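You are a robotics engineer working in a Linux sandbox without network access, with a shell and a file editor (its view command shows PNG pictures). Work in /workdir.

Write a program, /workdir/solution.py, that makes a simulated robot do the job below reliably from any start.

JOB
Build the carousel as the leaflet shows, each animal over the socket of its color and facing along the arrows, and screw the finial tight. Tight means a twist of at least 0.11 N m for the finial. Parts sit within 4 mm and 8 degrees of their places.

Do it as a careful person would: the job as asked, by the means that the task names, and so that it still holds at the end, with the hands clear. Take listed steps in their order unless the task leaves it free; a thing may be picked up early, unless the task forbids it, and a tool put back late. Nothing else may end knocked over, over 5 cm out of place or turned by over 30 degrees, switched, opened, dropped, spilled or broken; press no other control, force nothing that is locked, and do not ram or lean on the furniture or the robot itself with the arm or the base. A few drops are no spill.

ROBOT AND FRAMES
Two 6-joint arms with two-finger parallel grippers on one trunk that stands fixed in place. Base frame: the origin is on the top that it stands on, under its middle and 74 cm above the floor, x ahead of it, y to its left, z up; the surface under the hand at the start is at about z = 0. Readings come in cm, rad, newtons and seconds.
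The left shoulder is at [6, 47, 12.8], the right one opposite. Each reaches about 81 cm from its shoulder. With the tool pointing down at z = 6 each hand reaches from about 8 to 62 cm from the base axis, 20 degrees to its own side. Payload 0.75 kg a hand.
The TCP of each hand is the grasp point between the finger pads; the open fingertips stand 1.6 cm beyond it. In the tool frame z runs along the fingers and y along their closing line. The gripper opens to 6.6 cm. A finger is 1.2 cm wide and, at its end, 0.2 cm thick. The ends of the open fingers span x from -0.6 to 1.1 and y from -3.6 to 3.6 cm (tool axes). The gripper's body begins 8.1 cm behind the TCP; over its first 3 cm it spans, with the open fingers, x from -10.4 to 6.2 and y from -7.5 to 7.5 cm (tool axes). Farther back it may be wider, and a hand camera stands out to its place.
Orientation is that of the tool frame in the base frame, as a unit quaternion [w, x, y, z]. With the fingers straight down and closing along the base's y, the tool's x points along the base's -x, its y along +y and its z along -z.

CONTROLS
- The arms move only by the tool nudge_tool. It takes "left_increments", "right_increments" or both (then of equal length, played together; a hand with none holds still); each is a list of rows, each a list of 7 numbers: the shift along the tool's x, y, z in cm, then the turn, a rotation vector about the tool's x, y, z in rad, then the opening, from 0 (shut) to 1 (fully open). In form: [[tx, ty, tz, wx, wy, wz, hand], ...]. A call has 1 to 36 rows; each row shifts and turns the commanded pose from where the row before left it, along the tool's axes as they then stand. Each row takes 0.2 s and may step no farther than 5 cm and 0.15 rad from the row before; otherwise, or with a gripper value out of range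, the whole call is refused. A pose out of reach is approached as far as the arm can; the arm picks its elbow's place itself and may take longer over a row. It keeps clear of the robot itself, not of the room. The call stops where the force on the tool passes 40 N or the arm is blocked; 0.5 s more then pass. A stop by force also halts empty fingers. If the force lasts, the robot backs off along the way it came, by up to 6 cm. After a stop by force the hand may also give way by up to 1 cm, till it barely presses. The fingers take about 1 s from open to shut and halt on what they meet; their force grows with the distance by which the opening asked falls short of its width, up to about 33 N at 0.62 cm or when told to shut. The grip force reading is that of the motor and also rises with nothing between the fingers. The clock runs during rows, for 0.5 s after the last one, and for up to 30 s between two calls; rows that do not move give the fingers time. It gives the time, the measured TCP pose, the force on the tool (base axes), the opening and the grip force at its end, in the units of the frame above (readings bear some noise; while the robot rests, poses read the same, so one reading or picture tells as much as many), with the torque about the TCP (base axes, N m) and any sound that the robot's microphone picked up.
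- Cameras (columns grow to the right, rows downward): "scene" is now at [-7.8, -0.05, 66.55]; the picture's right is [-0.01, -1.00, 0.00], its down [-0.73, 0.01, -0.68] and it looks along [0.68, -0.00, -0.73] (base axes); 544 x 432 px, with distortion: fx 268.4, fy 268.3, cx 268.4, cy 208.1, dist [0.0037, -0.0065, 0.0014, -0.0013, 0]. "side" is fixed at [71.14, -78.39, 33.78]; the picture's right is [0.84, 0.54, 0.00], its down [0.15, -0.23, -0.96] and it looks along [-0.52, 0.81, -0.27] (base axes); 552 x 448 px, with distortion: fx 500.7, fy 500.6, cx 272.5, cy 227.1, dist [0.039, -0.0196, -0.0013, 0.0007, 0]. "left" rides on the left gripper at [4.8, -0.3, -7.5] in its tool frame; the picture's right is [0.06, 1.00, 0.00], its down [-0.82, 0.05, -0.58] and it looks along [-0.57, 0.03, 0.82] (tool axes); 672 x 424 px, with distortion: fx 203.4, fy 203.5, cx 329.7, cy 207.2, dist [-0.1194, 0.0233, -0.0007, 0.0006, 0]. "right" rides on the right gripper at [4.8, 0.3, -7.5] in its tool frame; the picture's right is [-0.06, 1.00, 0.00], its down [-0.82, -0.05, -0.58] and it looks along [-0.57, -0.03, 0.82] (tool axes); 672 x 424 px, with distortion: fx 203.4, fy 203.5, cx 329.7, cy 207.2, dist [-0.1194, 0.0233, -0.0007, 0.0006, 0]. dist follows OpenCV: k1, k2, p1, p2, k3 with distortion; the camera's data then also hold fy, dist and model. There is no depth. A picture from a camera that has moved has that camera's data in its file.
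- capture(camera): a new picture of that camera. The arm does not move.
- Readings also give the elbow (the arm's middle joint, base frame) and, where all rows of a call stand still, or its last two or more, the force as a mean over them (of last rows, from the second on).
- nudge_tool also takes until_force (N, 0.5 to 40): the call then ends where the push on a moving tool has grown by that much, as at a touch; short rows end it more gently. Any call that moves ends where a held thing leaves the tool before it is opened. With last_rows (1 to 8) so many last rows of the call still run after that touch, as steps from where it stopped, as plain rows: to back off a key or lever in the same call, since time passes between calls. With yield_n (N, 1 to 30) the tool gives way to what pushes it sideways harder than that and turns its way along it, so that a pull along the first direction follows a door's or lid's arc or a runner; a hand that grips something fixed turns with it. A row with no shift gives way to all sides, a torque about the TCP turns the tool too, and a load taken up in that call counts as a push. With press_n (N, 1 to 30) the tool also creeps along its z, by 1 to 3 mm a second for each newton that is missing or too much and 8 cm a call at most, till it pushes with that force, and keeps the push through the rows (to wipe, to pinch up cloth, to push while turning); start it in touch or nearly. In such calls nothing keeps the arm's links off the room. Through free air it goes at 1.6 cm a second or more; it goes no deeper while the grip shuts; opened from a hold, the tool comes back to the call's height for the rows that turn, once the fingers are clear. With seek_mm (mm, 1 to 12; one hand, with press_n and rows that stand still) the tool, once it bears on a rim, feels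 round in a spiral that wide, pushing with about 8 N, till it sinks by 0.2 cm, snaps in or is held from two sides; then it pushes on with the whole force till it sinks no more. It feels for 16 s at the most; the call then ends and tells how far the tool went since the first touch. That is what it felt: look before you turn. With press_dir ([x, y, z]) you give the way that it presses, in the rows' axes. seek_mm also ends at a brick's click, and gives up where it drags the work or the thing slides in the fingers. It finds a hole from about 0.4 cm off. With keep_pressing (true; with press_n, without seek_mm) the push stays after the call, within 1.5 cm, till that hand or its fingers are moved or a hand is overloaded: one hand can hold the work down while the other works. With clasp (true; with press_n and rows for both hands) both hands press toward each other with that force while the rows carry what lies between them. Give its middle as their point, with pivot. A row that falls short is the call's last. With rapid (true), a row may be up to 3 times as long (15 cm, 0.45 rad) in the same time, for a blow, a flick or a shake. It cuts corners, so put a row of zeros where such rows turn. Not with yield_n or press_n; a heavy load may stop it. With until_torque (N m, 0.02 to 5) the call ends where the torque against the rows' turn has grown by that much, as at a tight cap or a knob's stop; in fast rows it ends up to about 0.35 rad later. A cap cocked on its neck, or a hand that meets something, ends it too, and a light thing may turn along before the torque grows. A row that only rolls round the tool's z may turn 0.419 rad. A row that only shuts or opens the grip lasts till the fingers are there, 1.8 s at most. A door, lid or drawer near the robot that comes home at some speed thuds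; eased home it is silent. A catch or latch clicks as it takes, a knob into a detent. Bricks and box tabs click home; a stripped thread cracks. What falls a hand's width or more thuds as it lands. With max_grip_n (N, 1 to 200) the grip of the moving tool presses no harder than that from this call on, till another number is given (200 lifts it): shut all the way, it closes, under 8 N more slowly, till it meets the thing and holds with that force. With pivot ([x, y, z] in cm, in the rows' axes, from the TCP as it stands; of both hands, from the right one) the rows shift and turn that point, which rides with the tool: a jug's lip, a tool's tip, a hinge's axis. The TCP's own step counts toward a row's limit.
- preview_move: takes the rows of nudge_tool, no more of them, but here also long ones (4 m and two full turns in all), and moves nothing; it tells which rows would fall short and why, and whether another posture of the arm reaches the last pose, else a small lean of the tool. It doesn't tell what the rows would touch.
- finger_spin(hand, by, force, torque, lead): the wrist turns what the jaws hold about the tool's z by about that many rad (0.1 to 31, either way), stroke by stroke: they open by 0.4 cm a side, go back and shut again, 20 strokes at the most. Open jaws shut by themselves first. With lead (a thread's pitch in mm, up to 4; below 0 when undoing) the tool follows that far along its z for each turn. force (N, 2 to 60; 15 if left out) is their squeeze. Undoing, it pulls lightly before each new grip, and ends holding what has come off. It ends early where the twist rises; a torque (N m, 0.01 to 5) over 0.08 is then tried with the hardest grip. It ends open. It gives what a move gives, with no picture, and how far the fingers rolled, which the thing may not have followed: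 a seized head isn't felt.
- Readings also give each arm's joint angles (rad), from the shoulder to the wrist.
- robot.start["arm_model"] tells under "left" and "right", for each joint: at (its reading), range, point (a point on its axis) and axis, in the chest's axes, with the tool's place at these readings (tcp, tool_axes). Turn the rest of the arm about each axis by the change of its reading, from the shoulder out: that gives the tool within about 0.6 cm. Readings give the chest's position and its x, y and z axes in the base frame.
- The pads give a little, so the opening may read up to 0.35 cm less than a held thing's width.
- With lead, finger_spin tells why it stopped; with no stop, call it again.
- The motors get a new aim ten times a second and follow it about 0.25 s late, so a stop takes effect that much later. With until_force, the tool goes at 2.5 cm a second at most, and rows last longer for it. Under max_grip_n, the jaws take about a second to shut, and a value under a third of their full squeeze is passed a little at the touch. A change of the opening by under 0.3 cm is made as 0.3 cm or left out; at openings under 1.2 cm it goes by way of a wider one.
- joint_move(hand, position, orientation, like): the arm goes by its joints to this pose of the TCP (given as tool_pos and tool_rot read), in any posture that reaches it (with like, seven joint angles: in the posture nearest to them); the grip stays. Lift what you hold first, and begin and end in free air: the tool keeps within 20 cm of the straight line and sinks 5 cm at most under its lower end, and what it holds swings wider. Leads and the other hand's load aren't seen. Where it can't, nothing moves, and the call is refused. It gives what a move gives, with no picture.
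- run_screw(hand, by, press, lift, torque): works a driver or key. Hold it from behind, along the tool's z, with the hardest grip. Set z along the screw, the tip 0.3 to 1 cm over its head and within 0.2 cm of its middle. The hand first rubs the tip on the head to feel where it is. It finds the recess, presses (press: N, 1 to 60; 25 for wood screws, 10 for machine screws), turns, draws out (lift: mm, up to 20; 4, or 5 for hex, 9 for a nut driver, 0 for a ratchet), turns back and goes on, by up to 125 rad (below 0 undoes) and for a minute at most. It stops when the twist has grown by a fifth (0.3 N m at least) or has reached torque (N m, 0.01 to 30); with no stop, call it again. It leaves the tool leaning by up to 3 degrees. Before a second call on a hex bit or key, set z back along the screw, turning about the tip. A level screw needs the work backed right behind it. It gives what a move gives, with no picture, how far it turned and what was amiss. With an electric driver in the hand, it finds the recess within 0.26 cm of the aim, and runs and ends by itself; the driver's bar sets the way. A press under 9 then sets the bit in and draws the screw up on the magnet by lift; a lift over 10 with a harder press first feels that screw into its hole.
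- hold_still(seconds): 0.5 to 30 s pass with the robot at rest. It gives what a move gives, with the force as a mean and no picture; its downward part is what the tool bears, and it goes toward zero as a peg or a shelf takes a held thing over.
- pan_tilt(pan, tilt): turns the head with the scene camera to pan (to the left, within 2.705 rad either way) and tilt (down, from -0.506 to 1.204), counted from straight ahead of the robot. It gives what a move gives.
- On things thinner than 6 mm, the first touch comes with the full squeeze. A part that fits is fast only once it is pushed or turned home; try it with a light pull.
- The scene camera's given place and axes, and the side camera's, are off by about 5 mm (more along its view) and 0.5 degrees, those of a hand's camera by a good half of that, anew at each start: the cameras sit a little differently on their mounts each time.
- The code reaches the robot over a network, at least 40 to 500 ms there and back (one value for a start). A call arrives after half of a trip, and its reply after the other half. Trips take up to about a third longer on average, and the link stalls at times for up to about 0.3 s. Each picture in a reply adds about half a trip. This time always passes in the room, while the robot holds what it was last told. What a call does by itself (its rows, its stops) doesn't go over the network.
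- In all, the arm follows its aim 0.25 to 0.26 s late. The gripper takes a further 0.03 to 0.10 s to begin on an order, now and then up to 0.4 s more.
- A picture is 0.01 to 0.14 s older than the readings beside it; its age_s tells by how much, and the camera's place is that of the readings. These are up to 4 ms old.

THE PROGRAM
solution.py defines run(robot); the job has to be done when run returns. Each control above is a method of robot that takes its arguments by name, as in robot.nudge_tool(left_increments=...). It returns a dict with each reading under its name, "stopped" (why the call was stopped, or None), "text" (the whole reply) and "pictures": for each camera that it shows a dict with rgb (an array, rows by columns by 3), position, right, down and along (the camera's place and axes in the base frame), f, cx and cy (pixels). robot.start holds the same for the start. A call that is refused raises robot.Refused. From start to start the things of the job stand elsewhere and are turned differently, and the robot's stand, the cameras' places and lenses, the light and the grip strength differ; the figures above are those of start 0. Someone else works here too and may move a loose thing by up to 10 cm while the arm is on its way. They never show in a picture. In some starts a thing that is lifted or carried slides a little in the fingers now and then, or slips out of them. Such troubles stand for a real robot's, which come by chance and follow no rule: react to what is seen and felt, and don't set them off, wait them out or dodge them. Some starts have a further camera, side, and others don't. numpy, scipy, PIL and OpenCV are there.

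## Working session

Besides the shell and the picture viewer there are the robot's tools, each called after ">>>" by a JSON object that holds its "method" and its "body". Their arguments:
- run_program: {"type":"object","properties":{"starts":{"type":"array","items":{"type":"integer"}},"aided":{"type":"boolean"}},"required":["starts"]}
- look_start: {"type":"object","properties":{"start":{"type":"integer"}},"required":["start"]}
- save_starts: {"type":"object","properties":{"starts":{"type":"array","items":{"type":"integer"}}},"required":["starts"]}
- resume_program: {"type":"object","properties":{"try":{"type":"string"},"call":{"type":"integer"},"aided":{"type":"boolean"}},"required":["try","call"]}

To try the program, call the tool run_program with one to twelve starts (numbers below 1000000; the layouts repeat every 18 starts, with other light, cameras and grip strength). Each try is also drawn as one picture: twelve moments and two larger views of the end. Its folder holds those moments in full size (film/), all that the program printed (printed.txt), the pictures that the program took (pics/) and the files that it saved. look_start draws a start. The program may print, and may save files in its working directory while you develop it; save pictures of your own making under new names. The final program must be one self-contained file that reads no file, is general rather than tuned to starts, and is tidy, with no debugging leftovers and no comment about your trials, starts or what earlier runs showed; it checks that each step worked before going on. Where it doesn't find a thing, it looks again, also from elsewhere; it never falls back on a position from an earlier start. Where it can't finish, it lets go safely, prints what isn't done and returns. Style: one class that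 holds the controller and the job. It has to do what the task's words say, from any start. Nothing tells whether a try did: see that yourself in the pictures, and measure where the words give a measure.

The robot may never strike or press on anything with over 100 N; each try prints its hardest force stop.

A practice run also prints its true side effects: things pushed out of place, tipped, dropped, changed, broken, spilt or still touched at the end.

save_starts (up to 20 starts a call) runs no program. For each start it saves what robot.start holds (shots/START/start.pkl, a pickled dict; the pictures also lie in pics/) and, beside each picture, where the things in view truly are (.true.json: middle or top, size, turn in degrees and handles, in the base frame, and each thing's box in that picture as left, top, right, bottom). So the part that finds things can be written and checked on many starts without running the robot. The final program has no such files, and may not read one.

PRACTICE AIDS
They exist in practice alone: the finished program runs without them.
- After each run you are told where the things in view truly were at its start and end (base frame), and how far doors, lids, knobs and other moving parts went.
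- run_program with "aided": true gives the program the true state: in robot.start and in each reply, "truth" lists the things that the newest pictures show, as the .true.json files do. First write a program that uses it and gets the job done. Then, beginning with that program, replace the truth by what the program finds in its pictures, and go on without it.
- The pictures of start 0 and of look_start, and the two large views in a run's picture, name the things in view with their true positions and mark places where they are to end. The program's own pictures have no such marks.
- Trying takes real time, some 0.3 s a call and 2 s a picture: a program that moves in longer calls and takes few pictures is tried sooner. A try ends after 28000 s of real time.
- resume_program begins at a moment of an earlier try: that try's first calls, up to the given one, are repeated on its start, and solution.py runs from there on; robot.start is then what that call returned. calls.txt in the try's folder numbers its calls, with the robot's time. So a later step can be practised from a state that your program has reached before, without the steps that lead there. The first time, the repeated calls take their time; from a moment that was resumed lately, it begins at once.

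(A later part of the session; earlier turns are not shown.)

```bash
cd /workdir; cat src/d_motion.py src/e_find.py
```

```text
# ---------------------------------------------------------------- the builder

PLAY = np.array([0.0035, 0.013, 0.008, 0.006, 0.006, 0.006])
PARKED = np.array([0.0, -0.75, 2.15, 0.0, 1.3, 0.0])
REGRASP = 5.0  # what it costs to set a part down on the way
# target on the board (y toward the arm's side), azimuth from the arm's own (toward its side), tilt, roll
CALIBRATION_VIEWS = (((4, 33), 0, 5, 0), ((4, 28), 0, 25, 80), ((0, 0), 0, 15, 0), ((0, 0), 0, 35, 90),
                     ((0, 0), 25, 40, 180), ((0, 0), -25, 40, 180), ((0, 0), 0, 30, -90), ((-6, 14), 0, 0, -40))
STEPS = ((WASHER, None), (PLATFORM, None), (TEAL_DRUM, None), (YELLOW_DRUM, None),
         *((POLE, socket) for socket in SOCKET_PAINTS),
         (SHORT_BEAD, "yellow"), (SHORT_BEAD, "pink"), (LONG_BEAD, "green"), (LONG_BEAD, "blue"),
         (RABBIT, "pink"), (DUCK, "yellow"), (SNAIL, "green"), (WHALE, "blue"), (CANOPY, None), (RING, None), (FINIAL, None))
# how a part may have slid between the pads: along the tool's x and z, and about its y
SLIPS = ((0, 0, 0), (0, 0, 0.15), (0, 0, -0.15), (0.35, 0.35, 0), (-0.35, 0.35, 0), (0, 0, 0.35), (0, 0, -0.35))
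SEARCH_SPOTS = [(x, y * side, 2.0) for side in (1, -1) for x, y in ((-8, 8), (9, 9), (8, 30), (-16, 28))]
FIRST_TURN = 42 * DEG  # enough for the finial to catch the thread
TWIST = 0.14  # N m at which the finial counts as tight, with a margin over the 0.11 asked for
PROBES = np.r_[np.zeros((1, 3)), lathe([(0.11, 0)], sides=6)[[0, 3, 1, 4, 2, 5]], lathe([(0.22, 0)], sides=11)]
PROBE_ROUNDS = (PROBES[[0, 0, 1, 2]], PROBES[:7], PROBES[[0, 7, 12, 9, 14, 16, 10]], PROBES[[0, 8, 13, 11, 15, 17]])
EMPTY = 0.25  # shut fingers that read less than this hold nothing
MOVES = 20  # how many moves one step may take


class Setback(Exception):
    """A step went wrong in a way that a fresh look and another try may mend."""


class CarouselBuilder:
    """Holds the arms' controller, what is known of the scene, and the job."""

    def __init__(self, robot):
        self.robot = robot
        self.arms = [SimpleNamespace(name=name, side=side, shoulder=shift([6, 47 * side, 12.8]), base=None,
                                     offsets=np.zeros(6), mount=CAMERA_MOUNT[name], gain=np.ones(3), opening=WIDEST,
                                     sag=np.array([0, 0, 0.01, 0, 0, 0]), load=None, parked=False, adrift=True)
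                     for name, side in (("left", 1), ("right", -1))]
        self.read(robot.start)
        for arm in self.arms:
            arm.base, arm.command = arm.shoulder, arm.reading
        self.fixtures, self.things = [], []
        self.head_gain, self.to_world = np.ones(3), np.eye(4)
        self.shunned = []  # tool poses in which taking a part has failed
        self.tight = False

    # ---- moving the arms

    def read(self, reply):
        for arm in self.arms:
            w, x, y, z = reply[arm.name + "_tool_rot"]
            pose = shift(reply[arm.name + "_tool_pos"])
            pose[:3, :3] = Rotation.from_quat([x, y, z, w]).as_matrix()
            arm.reading = backward(inverse(arm.shoulder) @ pose)
            arm.joints = arm.reading + arm.offsets
            arm.width, arm.posture = reply[arm.name + "_width"], reply[arm.name + "_joint angles"]
        return reply

    @staticmethod
    def tool(arm, joints=None):
        return arm.base @ forward(arm.joints if joints is None else joints)

    @staticmethod
    def solve(arm, poses):
        """Joint angles for tool poses, and how far each stays within the arm's limits (below 0: outside)."""
        local = inverse(arm.base) @ poses
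        joints = backward(local)
        joints[..., 5] = wrap(joints[..., 5] - arm.offsets[5]) + arm.offsets[5]
        read = joints - arm.offsets
        room = np.minimum(read - LOWEST, HIGHEST - read).min(-1)
        room = np.minimum(room, (read[..., 2] - UPPER_BEND - 0.2) / 2)
        return joints, np.minimum(room, (WRIST_REACH - length(spot_of(local, -HAND * UP))) / 10)

    def drive(self, arm, commands, speed, **options):
        """Sends joint commands as rows of tool steps, at most `speed` cm each."""
        corners = np.vstack([arm.command, commands])
        marks = np.linspace(0, len(corners) - 1, 40 * len(corners))
        dense = np.stack([np.interp(marks, np.arange(len(corners)), column) for column in corners.T], 1)
        poses = forward(dense)
        turns = np.arccos(np.clip((np.einsum("nij,nij->n", poses[1:, :3, :3], poses[:-1, :3, :3]) - 1) / 2, -1, 1))
        effort = np.max([length(np.diff(poses[:, :3, 3], axis=0)) / speed, turns / min(0.14, 0.07 * speed),
                         np.abs(np.diff(dense, axis=0)).max(1) / 0.16], 0)
        effort = np.r_[0, np.cumsum(effort + 1e-9)]
        marks = np.linspace(0, effort[-1], int(effort[-1]) + 2)
        waypoints = np.stack([np.interp(marks, effort, column) for column in dense.T], 1)
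        self.play(arm, waypoints[1:], **options)

    def play(self, arm, commands, **options):
        """Sends joint commands, one a row."""
        arm.parked = False
        for first in range(0, len(commands), 36):
            poses = forward(np.vstack([arm.command, commands[first:first + 36]]))
            rows = [[*map(float, untwist(step)), float(arm.opening / WIDEST)] for step in inverse(poses[:-1]) @ poses[1:]]
            reply = self.read(self.robot.nudge_tool(**{arm.name + "_increments": rows}, **options))
            arm.command = commands[first + len(rows) - 1]
            if reply["stopped"] or "out of reach" in reply["text"] or np.abs(wrap(arm.reading - arm.command)).max() > 0.2:
                arm.command, arm.adrift = arm.reading, True
                raise Setback(f"the {arm.name} arm stopped: {reply['stopped'] or 'short of its goal'}")

    def anchor(self, arm):
        """Gives the arm an absolute aim where it stands, so that its command is known exactly."""
        joints = np.clip(arm.reading - arm.sag, LOWEST, HIGHEST)
        pose = arm.shoulder @ forward(joints)
        x, y, z, w = Rotation.from_matrix(pose[:3, :3]).as_quat().tolist()
        with suppress(self.robot.Refused):
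            reply = self.read(self.robot.joint_move(hand=arm.name, position=pose[:3, 3].tolist(), orientation=[w, x, y, z],
                                                    like=list(map(float, arm.posture))))
            arm.command, arm.adrift = joints, bool(reply["stopped"])

    def glide(self, arm, path, speed=1.0, free=True, **options):
        """Follows joint angles, leading each joint by its play; in free air, also learns how the joints sag."""
        if arm.adrift:
            self.anchor(arm)
        reached, command, ways, commands = arm.joints, arm.command, np.zeros(6), []
        for goal in np.atleast_2d(path):
            moving = np.abs(goal - reached) > 0.0012
            ways = np.where(moving, np.sign(goal - reached), ways)
            command = np.where(moving, goal - arm.offsets - arm.sag + ways * PLAY, command)
            reached = np.where(moving, goal, reached)
            commands.append(np.clip(command, LOWEST, HIGHEST))
        self.drive(arm, commands, speed, **options)
        if free:
            sag = np.clip(arm.reading - arm.command + ways * PLAY, -0.04, 0.04)
            arm.sag = np.where(ways != 0, sag, arm.sag)

    def line(self, arm, goal, start=None, joints=None):
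        """Joint angles along the tool's straight way to a pose."""
        start = self.tool(arm) if start is None else start
        step = untwist(inverse(start) @ goal)
        count = int(length(step[:3]) / 1.5 + length(step[3:]) / 0.1) + 1
        path = self.solve(arm, np.array([start @ twist(step * k / count) for k in range(1, count + 1)]))[0]
        path[:, 5] = np.unwrap(np.r_[(arm.joints if joints is None else joints)[5], path[:, 5]])[1:]
        return path

    def slide(self, arm, goal, speed=1.0, tolerance=None):
        """Moves straight to a pose; with a tolerance, corrects until the tool is read there."""
        self.glide(arm, self.line(arm, goal), speed)
        for _ in range(4 if tolerance else 0):
            if length(self.tool(arm)[:3, 3] - goal[:3, 3]) < tolerance:
                break
            self.glide(arm, self.line(arm, goal)[-1])

    def rise(self, arm, height):
        """Lifts the tool straight up, as far as the arm reaches."""
        goals = shift(np.outer(np.linspace(height, 0.5, 8), UP)) @ self.tool(arm)
        reached = self.solve(arm, goals)[1] > 0
        if reached.any():
            self.slide(arm, goals[reached.argmax()], speed=1.5)

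    def grip(self, arm, opening, **options):
        arm.opening = float(np.clip(opening, 0, WIDEST))
        self.play(arm, np.tile(arm.command, (2, 1)), **options)

    # ---- keeping clear

    def solids(self, without=None, floors=True):
        result = self.fixtures + FLOORS * floors
        for thing in self.things:
            if thing is without:
                continue
            if thing.sure or thing.shape.rounded:
                result += [solid(piece, thing.shape.rounded, thing.pose) for piece in thing.shape.pieces]
            else:
                result.append(solid(lathe([(3, 0), (3, 4)]), True, thing.pose))
        return result

    def clearance(self, arm, joints, balls, solids):
        return self.gaps(arm, joints, balls, solids).min(-1)

    def gaps(self, arm, joints, balls, solids, horizon=9.0):
        """How far the forearm, and balls that ride with the tool, stay from the solids."""
        poses = self.tool(arm, joints)
        elbow = spot_of(arm.base @ turn(Z, joints[..., 0]) @ turn(Y, joints[..., 1]), UPPER_ARM)
        wrist = spot_of(poses, -HAND * UP)
        forearm = wrist[..., None, :] + np.linspace(0.1, 0.7, 6)[:, None] * (elbow - wrist)[..., None, :]
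        points = np.concatenate([carry(poses, balls[:, :3]), forearm], -2)
        return distance(solids, points, horizon) - np.r_[balls[:, 3], np.full(6, 4.0)]

    def bulk(self, arm):
        """Balls that cover the gripper and what it holds."""
        if arm.load is None:
            return hand_balls(max(arm.opening, arm.width))
        shape = arm.load.shape
        points = np.concatenate([shape.middle + (shape.corners[::2] - shape.middle) * scale for scale in (1, 0.66, 0.33)])
        return np.vstack([hand_balls(arm.width), np.c_[carry(arm.hold, points), np.full(len(points), 0.1)]])

    def raised(self, arm, joints, rise, radius):
        """Joint angles that lift the tool and draw the wrist in, turning the tool as little as can be."""
        now, height = unbend(joints)
        height = min(height + rise, 50)
        inward = now - min(now, radius, np.sqrt((WRIST_REACH - 1) ** 2 - height ** 2))
        step = spot_of(turn(Z, joints[0]), (-inward, 0, height - unbend(joints)[1]))
        result = joints + wrap(backward(shift(step) @ forward(joints)) - joints)
        return np.clip(result, LOWEST + arm.offsets + 0.03, HIGHEST + arm.offsets - 0.03)

    def travel(self, arm, goal, margin=2.0, opening=None):
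        """Gets the other arm out of the way and goes to joint angles; a new opening is taken once there is room for it."""
        for other in self.arms:
            if other is not arm and not other.parked:
                self.park(other)
        if opening and self.clearance(arm, arm.joints, hand_balls(opening), self.solids()) > 0.4:
            arm.opening = opening
        self.cross(arm, goal, margin)
        if opening and arm.opening != opening:
            self.grip(arm, opening)

    def cross(self, arm, goal, margin):
        """Goes to joint angles by the lowest way that keeps a margin from everything."""
        balls, solids, ends = self.bulk(arm), self.solids(arm.load), (arm.joints, goal)
        gaps = self.clearance(arm, np.array(ends), balls, solids)
        tips = self.tool(arm, np.array(ends))[:, :3, 3]
        best = (-np.inf, None)
        for level, radius in ((0, 60), (10, 60), (16, 60), (24, 60), (29, 60), (24, 36), (34, 40), (40, 26)):
            way = [[self.raised(arm, end, max(0, level - tip[2]) * share, 60 + (radius - 60) * (share > 1 - 1e-6))
                    for share in (0.25, 0.5, 0.75, 1)] for end, tip in zip(ends, tips)]
            corners = [ends[0], *way[0], *way[1][::-1], goal] if level else ends
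            path = np.concatenate([np.linspace(a, b, int(np.abs(b - a) @ [40, 40, 35, 12, 14, 8]) + 2)[1:]
                                   for a, b in zip(corners, corners[1:])])
            away = length(self.tool(arm, path)[:, None, :3, 3] - tips)
            needed = np.minimum(margin, (gaps - 0.25 + 0.12 * away).min(1))
            spare = (self.clearance(arm, path, balls, solids) - needed).min()
            best = max(best, (spare, path), key=lambda option: option[0])
            if spare >= 0:
                break
        self.glide(arm, best[1], speed=3.0 if arm.load else 4.0)

    def park(self, arm):
        self.cross(arm, PARKED, 3.0)
        arm.parked = True

    # ---- calibration

    def look(self, arm):
        picture = self.robot.capture(camera=arm.name)["pictures"][arm.name]
        reading = backward(inverse(arm.shoulder) @ picture_pose(picture) @ inverse(CAMERA_MOUNT[arm.name]))
        arm.view = self.hand_view(arm, picture, reading, arm.width)
        return arm.view

    def hand_view(self, arm, picture, reading, width):
        tool = self.tool(arm, reading + arm.offsets)
        view = make_view(picture, tool @ arm.mount, arm.gain)
        view.tool, view.reading = tool, reading
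        fingers, dark = silhouette(view, finger_pieces(width), tool), (view.hsv[..., 2] < 0.3) & (view.hsv[..., 1] < 0.5)
        view.free = ~widen(~widen(~fingers, 3) | widen(fingers, 6) & dark, 2)
        return view

    def viewpoint(self, arm, target, attitude, span, angle=14 * DEG):
        """Tool poses that show a target just beyond the fingertips, `span` from the camera."""
        ahead = arm.mount[:3, 3] + span * np.array([-np.sin(angle), 0, np.cos(angle)])
        return shift(target) @ attitude @ shift(-ahead)

    def bearing(self, arm, spot):
        return heading(np.asarray(spot)[..., :2] - arm.base[:2, 3])

    def find_board(self):
        """Finds the work board with the head camera and makes it the world's frame."""
        for pan, tilt in ((0, 1.0), (0, 0.8), (0.4, 0.9), (-0.4, 0.9)):
            self.robot.pan_tilt(pan=pan, tilt=tilt)
            picture = self.robot.capture(camera="scene")["pictures"]["scene"]
            view = make_view(picture, picture_pose(picture), np.ones(3))
            for blob in find_blobs(view, "purple", 600)[:3]:
                guess = shift(np.r_[ground(view, [centroid(blob)], 2.2)[0, :2], 0])
                self.head_gain = self.balance([view], guess)
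                view = make_view(picture, view.pose, self.head_gain)
                step, share = align([(view, BOARD), (view, BASE)],
                                    lambda x: [inverse(view.pose @ twist(x[3:])) @ guess @ twist([*x[:2], 0, 0, 0, x[2]])] * 2,
                                    [3, 3, 0.2] + [0.4] * 3 + [0.006] * 3, (16, 10, 6, 4, 3, 2))
< truncated lines 266-275 >
...es, 0)

    def calibrate(self, arm):
        """Finds the joints' offsets and the camera's true mount from pictures of the board."""
        views = []
        for (x, y), azimuth, tilt, roll in CALIBRATION_VIEWS:
            target = (x, y * arm.side, 2.6)
            attitude = aim(self.bearing(arm, target) + azimuth * DEG * arm.side, (tilt + np.arange(0, 25, 4)) * DEG, roll * DEG)
            joints, room = self.solve(arm, self.viewpoint(arm, target, attitude, np.array(36 if y == 0 else 28)))
            usable = (room > 0.05) & (self.clearance(arm, joints, self.bulk(arm), self.solids()) > 4)
            if usable.any():
                self.travel(arm, joints[usable.argmax()], margin=5)
                views.append(self.look(arm))
        arm.gain = self.balance(views, np.eye(4))
        views = [self.hand_view(arm, view.picture, view.reading, arm.width) for view in views]
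        readings, base = np.array([view.reading for view in views]), arm.base
        spread = np.r_[[0.04] * 6, 0.8, 0.8, 0.25, [0.002] * 3, [0.3] * 3, [0.006] * 3]

        def cameras(x):
            return base @ twist(x[6:12]) @ forward(readings + x[:6]) @ CAMERA_MOUNT[arm.name] @ twist(x[12:])

        values = np.zeros(len(spread))
        for _ in range(3):
            marks = {}
            for k, (view, camera) in enumerate(zip(views, cameras(values))):
                view.pose = camera
                expected, blobs = silhouette(view, BASE.pieces, np.eye(4)) & view.free, find_blobs(view, "purple", 2500)
                if blobs and 0.6 < blobs[0].sum() / max(1, expected.sum()) < 1.6:
                    marks[k] = project(view, [BASE.middle])[0] + centroid(blobs[0]) - centroid(expected)
            if len(marks) < 3:
                raise Setback(f"the {arm.name} camera does not show the base")
            values = least_squares(lambda x: np.r_[x / spread, np.concatenate(
                [pixels(views[k], spot_of(inverse(cameras(x)[k]), BASE.middle)) - mark for k, mark in marks.items()]) / 3],
                values, loss="soft_l1").x
        values, share = align([(view, shape) for view in views for shape in (BOARD, BASE)],
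                              lambda x: np.repeat(inverse(cameras(x)), 2, 0), spread, (14, 9, 6, 4, 3, 2, 2), values)
        if share < 0.45:
            raise Setback(f"the {arm.name} camera's pictures do not fit the board")
        arm.offsets, arm.base = values[:6], base @ twist(values[6:12])
        arm.mount, arm.joints = CAMERA_MOUNT[arm.name] @ twist(values[12:]), arm.reading + values[:6]
        return share

    def prepare(self):
        """Clears the view, finds the board and calibrates both arms."""
        for arm in self.arms:
            self.slide(arm, shift([-3, 0, 32 - self.tool(arm)[2, 3]]) @ self.tool(arm), speed=4)
            self.glide(arm, [np.r_[0, arm.joints[1:]], PARKED], speed=4)
            arm.parked = True
        self.things = []
        self.to_world = to_world = inverse(self.find_board())
        self.fixtures = FIXTURES + [solid(lathe([(6, 0), (6, 3)]), True, to_world),
                                    solid(block((-8, -3, 0), (3, 3, 70)), False, to_world)]
        for arm in self.arms:
            arm.base = to_world @ arm.shoulder
            self.fixtures.append(solid(lathe([(12, -12.8), (12, -10.5)]), True, arm.base))
            self.fixtures.append(solid(lathe([(10.6, -12.8), (10.6, 3)]), True, arm.base))
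        for spot in RACK_SPOTS:
            self.note(POLE, shift(spot), True)
        self.note(WASHER, shift(WASHER_SPOT), True)
        for arm in self.arms:
            self.calibrate(arm)


    # ---- finding the parts

    def note(self, shape, pose, sure):
        thing = SimpleNamespace(shape=shape, pose=pose, sure=sure, seated=False, socket=None, area=0.0)
        self.things.append(thing)
        return thing

    def forget(self, thing):
        self.things = [other for other in self.things if other is not thing]

    def head_view(self):
        """A head picture, aligned with the board, with the arms and the leaflet masked."""
        picture = self.robot.capture(camera="scene")["pictures"]["scene"]
        view = make_view(picture, self.to_world @ picture_pose(picture), self.head_gain)
        hidden = np.uint8(silhouette(view, [LEAFLET], np.eye(4)))
        for arm in self.arms:
            balls, tool = self.bulk(arm), self.tool(arm)
            elbow = spot_of(arm.base @ turn(Z, arm.joints[0]) @ turn(Y, arm.joints[1]), UPPER_ARM)
            links = np.r_[np.linspace(arm.base[:3, 3], elbow, 10), np.linspace(elbow, spot_of(tool, -HAND * UP), 10)]
            points = carry(inverse(view.pose), np.r_[carry(tool, balls[:, :3]), links])
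            for point, radius in zip(points, np.r_[balls[:, 3], np.full(20, 4.0)] + 0.7):
                if point[2] > 10:
                    cv2.circle(hidden, np.int32(pixels(view, point)).tolist(), int(view.focal[0] * radius / point[2]), 1, -1)
        view.free = hidden == 0
        start = view.pose
        step, _ = align([(view, BOARD), (view, BASE)], lambda x: [inverse(start @ twist(x))] * 2,
                        [0.5] * 3 + [0.01] * 3, (8, 5, 3, 2))
        view.pose = start @ twist(step)
        return view

    def surveys(self):
        """Looks over the table ever more thoroughly, and pauses after each look."""
        table = carry(self.to_world, block((3, -54, 0), (63, 54, 0)))
        yield self.survey(self.head_view(), table)
        for arm in self.arms:
            self.park(arm)
        yield self.survey(self.head_view(), table)
        for spot in SEARCH_SPOTS:
            for view in self.views_of(SimpleNamespace(shape=CANOPY, pose=shift(spot)), 1):
                yield self.survey(view, lathe([(16, 0)], spot))

    def survey(self, view, region):
        """Forgets things that a view shows to be gone, and notes the patches in a region that nothing explains."""
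        free = view.free & ~silhouette(view, [LEAFLET], np.eye(4))
        view.free = free & ~self.drawn(view, [thing for thing in self.things if thing.seated])
        for thing in self.things:
            if not thing.seated and thing.shape is not POLE:
                visible, painted = coverage(view, thing.shape, thing.pose)
                if visible > 0.6 and (not thing.sure or painted < 0.35):
                    self.forget(thing)
        view.free = free & silhouette(view, [region], np.eye(4))
        self.note_patches(view)

    @staticmethod
    def drawn(view, things):
        return silhouette(view, [carry(thing.pose, piece) for thing in things for piece in thing.shape.pieces], np.eye(4))

    def bare_base(self, view):
        """The pixels in which the base shows."""
        covered = self.drawn(view, [thing for thing in self.things if thing.seated and thing.shape is PLATFORM])
        return silhouette(view, BASE.pieces, np.eye(4)) & widen(~covered, 2)

    def track_platform(self, view):
        """Measures how the platform has turned and shifted, and takes what rides on it along."""
        platform, free = self.seated(PLATFORM), view.free
        others = [t for t in self.things if t.sure and t.pose[2, 3] > platform.pose[2, 3] + 0.5 and (t.seated or t.shape.radius > 5)]
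        view.free = free & ~widen(self.drawn(view, others) | silhouette(view, MAST.pieces, np.eye(4)), 1)
        guesses = [*platform.pose @ turn(Z, np.array([0, -0.08, 0.08, -0.2, 0.2])), turn_to_sockets([view], platform.pose)]
        found = [fit_pose([view], PLATFORM, pose, [0.2, 0.2, 0.1, 1e-4, 1e-4, 0.1], (6, 4, 3, 2)) for pose in guesses]
        votes = [sum(np.sum(silhouette(view, PLATFORM.coats[paint], pose) & view.free & (paint_map(view, paint) > 0.5))
                     for paint in SOCKET_PAINTS) * share * (1 + 0.1 * (k == 0)) for k, (pose, share) in enumerate(found)]
        view.free = free
        if max(votes) > 0.8 * (view.focal[0] / length(view.pose[:3, 3] - platform.pose[:3, 3])) ** 2:
            pose = found[np.argmax(votes)][0]
            moved = shift([*pose[:2, 3], platform.pose[2, 3]]) @ turn(Z, heading(pose[:3, 0])) @ inverse(platform.pose)
            for thing in self.things:
                if thing is platform or thing.seated and thing.socket:
                    thing.pose = moved @ thing.pose

    def note_patches(self, view):
        """Notes a guess for each colored patch that no known thing explains."""
        scale = view.focal[0] / view.pose[2, 3]
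        for shapes in ([PLATFORM], [CANOPY], *([s for s in SMALL_PARTS if s.patch == paint] for paint in PAINTS)):
            shapes = [shape for shape in shapes if self.wanted(shape)]
            if not shapes:
                continue
            paint, large = shapes[0].patch, shapes[0].radius > 5
            known = self.bare_base(view) & (paint == "purple") | silhouette(view, [
                carry(thing.pose, piece) for thing in self.things for coat, pieces in thing.shape.coats.items()
                for piece in pieces if paint in (coat, thing.shape.patch) or thing.shape.radius > 5 and not thing.sure], np.eye(4))
            paint = "brass" if shapes[0] is WASHER else paint
            for blob in find_blobs(view, paint, (25 if large else 0.5) * scale ** 2, ~widen(known, int(0.7 * scale)), large * 1.5 * scale):
                rim = ground(view, np.argwhere(blob)[:, ::-1], 2.0)
                area = blob.sum() * (length(rim.mean(0) - view.pose[:3, 3]) / view.focal[0]) ** 2
                narrow, wide = sorted(cv2.minAreaRect(np.float32(rim[:, :2]))[1])
                if narrow > 11 and wide < 26 if large else 1 < area < 45:
                    shape = min(shapes, key=lambda s: abs(np.log(area / s.area)))
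                    spot = (rim.min(0) + rim.max(0)) / 2
                    self.note(shape, shift([*spot[:2], self.floor(spot)]), False).area = area

    def wanted(self, shape):
        """Whether a part of this shape is not yet accounted for."""
        return sum(thing.shape is shape and thing.sure for thing in self.things) < shape.count

    @staticmethod
    def floor(spot):
        return BOARD_TOP * bool(np.all(np.abs(spot[:2] - BOARD.middle[:2]) < np.ptp(BOARD.corners[:, :2], axis=0) / 2))

    def mask(self, view, thing):
        """Masks what stands in front of a thing, and other things of its color."""
        eye, spot = view.pose[:3, 3], spot_of(thing.pose, thing.shape.middle)
        pieces = []
        for other in self.things:
            if other is not thing and other.sure:
                pieces += [carry(other.pose, piece) for paint, coat in other.shape.coats.items() for piece in coat
                           if thing.shape.patch in (paint, other.shape.patch)
                           or length(spot_of(other.pose, piece.mean(0)) - eye) < length(spot - eye) - 1.5]
        view.free &= ~widen(silhouette(view, pieces, np.eye(4)) | self.bare_base(view) & (thing.shape.patch == "purple"), 4)
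        return view

    def vantage(self, arm, thing, taken):
        """Joint angles for a clear, slanting look at a thing from a side not yet taken, and that side; or None."""
        spot, solids = spot_of(thing.pose, thing.shape.middle), self.solids(thing)
        azimuths, tilts, rolls, spans = np.array(list(product(range(-90, 91, 15), (0, 15, 30, 45), (0, 90, 180, -90), (0, 5)))).T
        poses = self.viewpoint(arm, spot, aim(self.bearing(arm, spot) + azimuths * DEG, tilts * DEG, rolls * DEG),
                               (14 + 1.2 * max(thing.shape.radius, thing.shape.height / 2) + spans)[:, None])
        joints, room = self.solve(arm, poses)
        ways = unit((poses @ arm.mount)[:, :3, 3] - spot)
        costs = np.abs(joints - arm.joints) @ [1, 1, 1, 0.3, 0.3, 0.25] + 3 * np.abs(np.arccos(ways[:, 2]) - 33 * DEG) + spans / 8
        for way in taken:
            costs += 8 * np.maximum(0, 45 * DEG - np.arccos(np.clip(ways @ way, -1, 1)))
        costs[room < 0.05] = np.inf
        order = np.argsort(costs)[:min(120, np.isfinite(costs).sum())]
        if not len(order):
            return None
        lines = spot + ways[order, None] * np.arange(2.0, 14)[:, None]
        costs = costs[order] + 2.5 * np.maximum(0, 1.2 - distance(solids, lines).min(1))
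        costs[self.clearance(arm, joints[order], hand_balls(WIDEST), self.solids()) < 1.8] = np.inf
        return (joints[order[costs.argmin()]], ways[order[costs.argmin()]]) if np.isfinite(costs.min()) else None

    def views_of(self, thing, count):
        """Yields close views of a thing, each from another side."""
        taken = []
        for arm in sorted(self.arms, key=lambda a: length(thing.pose[:2, 3] - a.base[:2, 3]) + 6 * a.parked):
            while not arm.load and len(taken) < count and (vantage := self.vantage(arm, thing, taken)):
                self.travel(arm, vantage[0], opening=WIDEST)
                taken.append(vantage[1])
                yield self.look(arm)

    def examine(self, thing):
        """Looks at a thing closely to tell what it is and how it lies; forgets it if it is not there."""
        spot, shapes = spot_of(thing.pose, thing.shape.middle), [thing.shape]
        if not thing.sure and thing.shape.radius < 5:
            shapes += [s for s in SMALL_PARTS if s.patch == thing.shape.patch and s is not thing.shape and self.wanted(s)]
        views, score = [], 0.0
        for view in self.views_of(thing, 4):
            views.append(self.mask(view, thing))
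            if len(views) > 1:
                shape, (pose, score) = max(((s, locate(views, s, spot)) for s in shapes), key=lambda option: option[1][1])
                if score > 0.75 or pose is None and len(views) > 2:
                    break
        if score < 0.55:
            self.forget(thing)
            return False
        thing.shape, thing.pose, thing.sure = shape, settle(views, shape, pose), True
        return True

    def find(self, station):
        """A loose part for a station, with its place and that of its neighbors known."""
        shape = station.shape
        for _ in self.surveys():
            guesses = [t for t in self.things if not t.sure and t.shape.patch == shape.patch and (t.shape.radius > 5) == (shape.radius > 5)]
            for guess in sorted(guesses, key=lambda t: t.shape is not shape):
                if self.wanted(shape):
                    self.examine(guess)
            if not self.wanted(shape):
                break
        else:
            self.examine(self.note(shape, station.seats[0], False))
        loose = [thing for thing in self.things if thing.shape is shape and thing.sure and not thing.seated]
        if not loose:
            raise Setback(f"the {shape.name} is not in view")
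        thing = min(loose, key=lambda t: min(length(t.pose[:2, 3] - station.mouth[:2]), 15))
        for other in self.things:
            if not other.sure and length(other.pose[:2, 3] - thing.pose[:2, 3]) < 6 + other.shape.radius + shape.radius:
                self.examine(other)
        return thing
```

```bash
cd /workdir; cat src/f_plan.py src/z_run.py dev/e20.py build.py
```

```text
    # ---- planning a part's way to its place

    def station(self, shape, socket):
        """Where a part belongs: its seats with their costs, and the point at which it first meets its rod or socket."""
        below = [thing for thing in self.things if thing.seated and thing.socket == socket]
        if socket is None:
            seat, mouth = shift((BASE_TOP + sum(thing.shape.height for thing in below)) * UP), MAST_TOP * UP
        else:
            foot = self.seated(PLATFORM).pose @ turn(Z, SOCKET_PAINTS.index(socket) * np.pi / 2) @ shift([SOCKET_CIRCLE, 0, 0])
            rise = SOCKET_FLOOR if shape is POLE else SOCKET_TOP + sum(t.shape.height for t in below if t.shape is not POLE)
            seat = foot @ shift(rise * UP) @ turn(Z, np.pi / 2)
            mouth = spot_of(foot, (SOCKET_TOP if shape is POLE else SOCKET_FLOOR + POLE.height) * UP)
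        yaws = np.arange(24 if shape.rounded else 1) * 15 * DEG
        costs = 2 * np.sin(2 * yaws) ** 2 * (shape is PLATFORM)
        return SimpleNamespace(shape=shape, socket=socket, seats=seat @ turn(Z, yaws), costs=costs, mouth=mouth,
                               depth=mouth[2] - seat[2, 3])

    def seated(self, shape, socket=None):
        return next(thing for thing in self.things if thing.seated and thing.shape is shape and thing.socket == socket)

    def stretch(self, arm, tools, rise):
        """Joint angles for tool poses, and what it costs to work there and `rise` higher so near the arm's limits."""
        joints, room = self.solve(arm, tools)
        above, higher = self.solve(arm, shift(rise * UP) @ tools)
        room = np.minimum(room, higher)
        usable = (room > 0.03) & (np.abs(above - joints).max(-1) < 0.3 + 0.07 * rise)
        return joints, np.where(usable, 2 * np.exp(-np.maximum(room, 0) / 0.1), np.inf)

    def crowding(self, arm, joints, widths, solids):
        """What it costs to have the hand at joint angles, opened round a width, so near the floor and the solids."""
        costs = np.zeros(len(joints))
        for width in np.unique(widths):
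            balls = hand_balls(min(width + SLACK, WIDEST))
            needed = np.r_[0.1 + 0.04 * (1.6 - balls[:, 2]), np.ones(6)]
            for bodies, weight, scale in ((FLOORS, 1.0, 0.15), (solids, 3.0, 0.4)):
                chosen = np.flatnonzero((widths == width) & np.isfinite(costs))
                spare = (self.gaps(arm, joints[chosen], balls, bodies, 6.0) - needed).min(1)
                costs[chosen] += np.where(spare < 0, np.inf, weight * np.exp(-np.abs(spare) / scale))
        return costs

    def rest_costs(self, arm, shape, poses, solids, allowed=True):
        """The cost of each hold on a part at each resting pose, and the best twin of that pose."""
        holds, turned = holds_of(shape.name), poses[:, None] @ twins(shape)
        upward = np.einsum("ptj,hkj->pthk", turned[..., 2, :3], holds.poses[:, 1:3, :3])
        costs = np.full(upward.shape[:3], np.inf)
        chosen = np.nonzero((np.abs(upward[..., 0]) < 0.5) & (upward[..., 1] < -0.5) & allowed)
        tools = turned[chosen[:2]] @ inverse(holds.poses)[chosen[2]]
        joints, strain = self.stretch(arm, tools, 5.0)
        for failed in self.shunned:
            strain += 2.0 * (length(tools[:, :3, 3] - failed[:3, 3]) < 2) * (np.sum(tools[:, :3, :3] * failed[:3, :3], (1, 2)) > 2.85)
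        usable = np.isfinite(strain)
        strain[usable] += self.crowding(arm, joints[usable], holds.widths[chosen[2]][usable], solids)
        costs[chosen] = strain + holds.costs[chosen[2]] + 4 * upward[chosen][:, 0] ** 2
        return costs.min(1), costs.argmin(1)

    def lowering_costs(self, arm, station, entries, widths, solids):
        """The cost of threading a part from tool poses at the mouth, and how deep the hand can follow it."""
        least, lowest = min(station.depth, 1.2 + (station.shape is not WASHER) * 0.6), station.depth
        costs = self.stretch(arm, shift(-least * UP) @ entries, least + 3.0)[1]
        best, depths = np.full(len(entries), np.inf), np.zeros(len(entries))
        previous = self.solve(arm, entries)[0]
        if station.shape is FINIAL:
            turned, strain = self.stretch(arm, turn(Z, -FIRST_TURN) @ entries, 2.0)
            costs += strain + np.where(np.abs(turned - previous).max(1) < 1.3, 15 * (1 + entries[:, 2, 2]), np.inf)
        for depth in (-1.5, *np.linspace(least, lowest, int((lowest - least) / 1.6) + 1)):
            chosen = np.flatnonzero(np.isfinite(costs))
            joints, room = self.solve(arm, shift(-depth * UP) @ entries[chosen])
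            near = self.crowding(arm, joints, widths[chosen], solids)
            near[(room < 0.03) | (np.abs(joints - previous[chosen]).max(1) > 0.6)] = np.inf
            previous[chosen] = joints
            costs[chosen] += 0.25 * near
            total = costs[chosen] + near + (lowest - depth) * (0.25 if station.shape.rounded else 2.0)
            better = (total < best[chosen]) & (depth > 0)
            best[chosen[better]], depths[chosen[better]] = total[better], depth
        return best, depths

    def finish_costs(self, arm, station, solids):
        """The cost of each hold for putting a part in its place."""
        holds = holds_of(station.shape.name)
        chosen, costs = np.flatnonzero(np.isfinite(holds.threading)), np.full(len(holds.costs), np.inf)
        entries = shift(station.depth * UP) @ station.seats[:, None] @ inverse(holds.poses[chosen])
        lowering = self.lowering_costs(arm, station, entries.reshape(-1, 4, 4),
                                       np.tile(holds.widths[chosen], len(entries)), solids)[0]
        costs[chosen] = (lowering.reshape(len(entries), -1) + station.costs[:, None]).min(0) + holds.threading[chosen]
        return costs

    def rests(self, thing, solids):
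        """Poses in which a part may be set down on the way, each with a cost."""
        shape, reach = thing.shape, max(thing.shape.radius, thing.shape.height / 2)
        grid = np.array([(x, y, 0.0) for x in np.arange(-25, 14, 1.5) for y in np.arange(-38, 39, 1.5)])
        grid[:, 2] = [self.floor(spot) for spot in grid]
        edge = np.abs(np.max(np.abs(grid[:, :2] - BOARD.middle[:2]) - np.ptp(BOARD.corners[:, :2], axis=0) / 2, 1))
        room = np.minimum(distance(solids, grid + 0.8 * UP, 9.0 + reach), edge + 3.0) - reach
        grid, room = grid[(room > 2.5) & (edge > reach + 0.3)], room[(room > 2.5) & (edge > reach + 0.3)]
        if not len(grid):
            return np.zeros((0, 4, 4)), np.zeros(0)
        anchors = (thing.pose[:2, 3], (-18, 0), (-15, 10), (-15, -10), (0, 22), (0, -22), (8, 14), (8, -14))
        spots = grid[sorted({np.argmax(room - 0.35 * length(grid[:, :2] - anchor)) for anchor in anchors})]
        yaws = turn(Z, np.arange(12) * 30 * DEG)
        stands = [(np.eye(4), 0.0)] if len(twins(shape)) > 1 else [(yaw, 0.0) for yaw in yaws]
        if shape is FINIAL:
            stands += [(yaw @ turn(Y, lean * DEG), lean / 5) for yaw in yaws for lean in (10, 20)]
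        if not shape.rounded:
            stands += [(yaw @ turn(X, lean * DEG), 0.0) for yaw in yaws for lean in (90, -90) if lean_of(thing.pose) > 0.5]
        if shape is POLE:
            stands = [(yaw @ turn(Y, np.pi / 2), 3.0) for yaw in yaws[:6]]
        poses, costs = [], []
        for spot, (attitude, cost) in product(spots, stands):
            middle = spot_of(attitude, shape.middle)
            poses.append(shift(spot - [*middle[:2], carry(attitude, shape.corners)[:, 2].min()]) @ attitude)
            costs.append(cost)
        return np.array(poses), np.array(costs)

    def plan(self, thing, station):
        """The next move of a part: the arm, the hold, the part's pose as it is taken, and a rest (None: its place)."""
        shape, solids = thing.shape, self.solids(thing, floors=False)
        picks, turned = map(np.array, zip(*(self.rest_costs(arm, shape, thing.pose[None], solids) for arm in self.arms)))
        picks, finish = picks[:, 0], np.array([self.finish_costs(arm, station, solids) for arm in self.arms])
        onward, rests, table = np.full(picks.shape, np.inf), [], None
        if (picks + finish).min() > REGRASP:
            rests, extra = self.rests(thing, solids)
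        if len(rests):
            allowed = (holds_of(shape.name).costs < 0.2) | np.isfinite(picks).any(0) | np.isfinite(finish).any(0)
            table = np.array([self.rest_costs(arm, shape, rests, solids, allowed)[0] for arm in self.arms])
            value = REGRASP + extra + (table + finish[:, None]).min((0, 2))
            value = np.minimum(value, REGRASP + extra + (table + (table + value[:, None]).min(1, keepdims=True)).min((0, 2)))
            table = table + value[:, None]
            onward = table.min(1)
        totals = picks + np.minimum(finish, onward)
        side, hold = np.unravel_index(totals.argmin(), totals.shape)
        if np.isinf(totals[side, hold]):
            raise Setback(f"no way to take the {shape.name} to its place")
        return SimpleNamespace(arm=self.arms[side], hold=holds_of(shape.name).poses[hold], width=holds_of(shape.name).widths[hold],
                               pose=thing.pose @ twins(shape)[turned[side, 0, hold]], cost=totals[side, hold],
                               rest=None if finish[side, hold] <= onward[side, hold] else rests[table[side, :, hold].argmin()])




def run(robot):
    builder = CarouselBuilder(robot)
    try:
        builder.build()
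    finally:
        builder.finish()
def job(r):
    if SAVED:
        b = restore(r, SAVED); b.prepare = lambda: None
        vars(b).setdefault('shunned', []); vars(b).setdefault('tight', False)
        for a in b.arms:
            if not hasattr(a, 'adrift'): a.adrift = True
        b.read(r.start)
    else: b = CarouselBuilder(r)
    try: b.build()
    finally: mark(b, 'end'); b.finish()
def run(robot): harness(robot, job, 4500)
import sys,glob,pickle
core=''.join(open(f).read() for f in sorted(glob.glob('src/[a-y]_*.py')))
if len(sys.argv)>1:
    extra='BASE_CALL, SAVED = 0, None\n'
    if len(sys.argv)>2: extra='BASE_CALL, SAVED = %s, %r\n'%(sys.argv[3],pickle.load(open('runs/%s/marks.pkl'%sys.argv[2],'rb'))[int(sys.argv[3])])
    open('solution.py','w').write(core+'\n'+extra+open('dev/guard.py').read()+open('dev/harness.py').read()+open('dev/trace.py').read()+open(sys.argv[1]).read())
else:
    open('solution.py','w').write(core+open('src/z_run.py').read())
```

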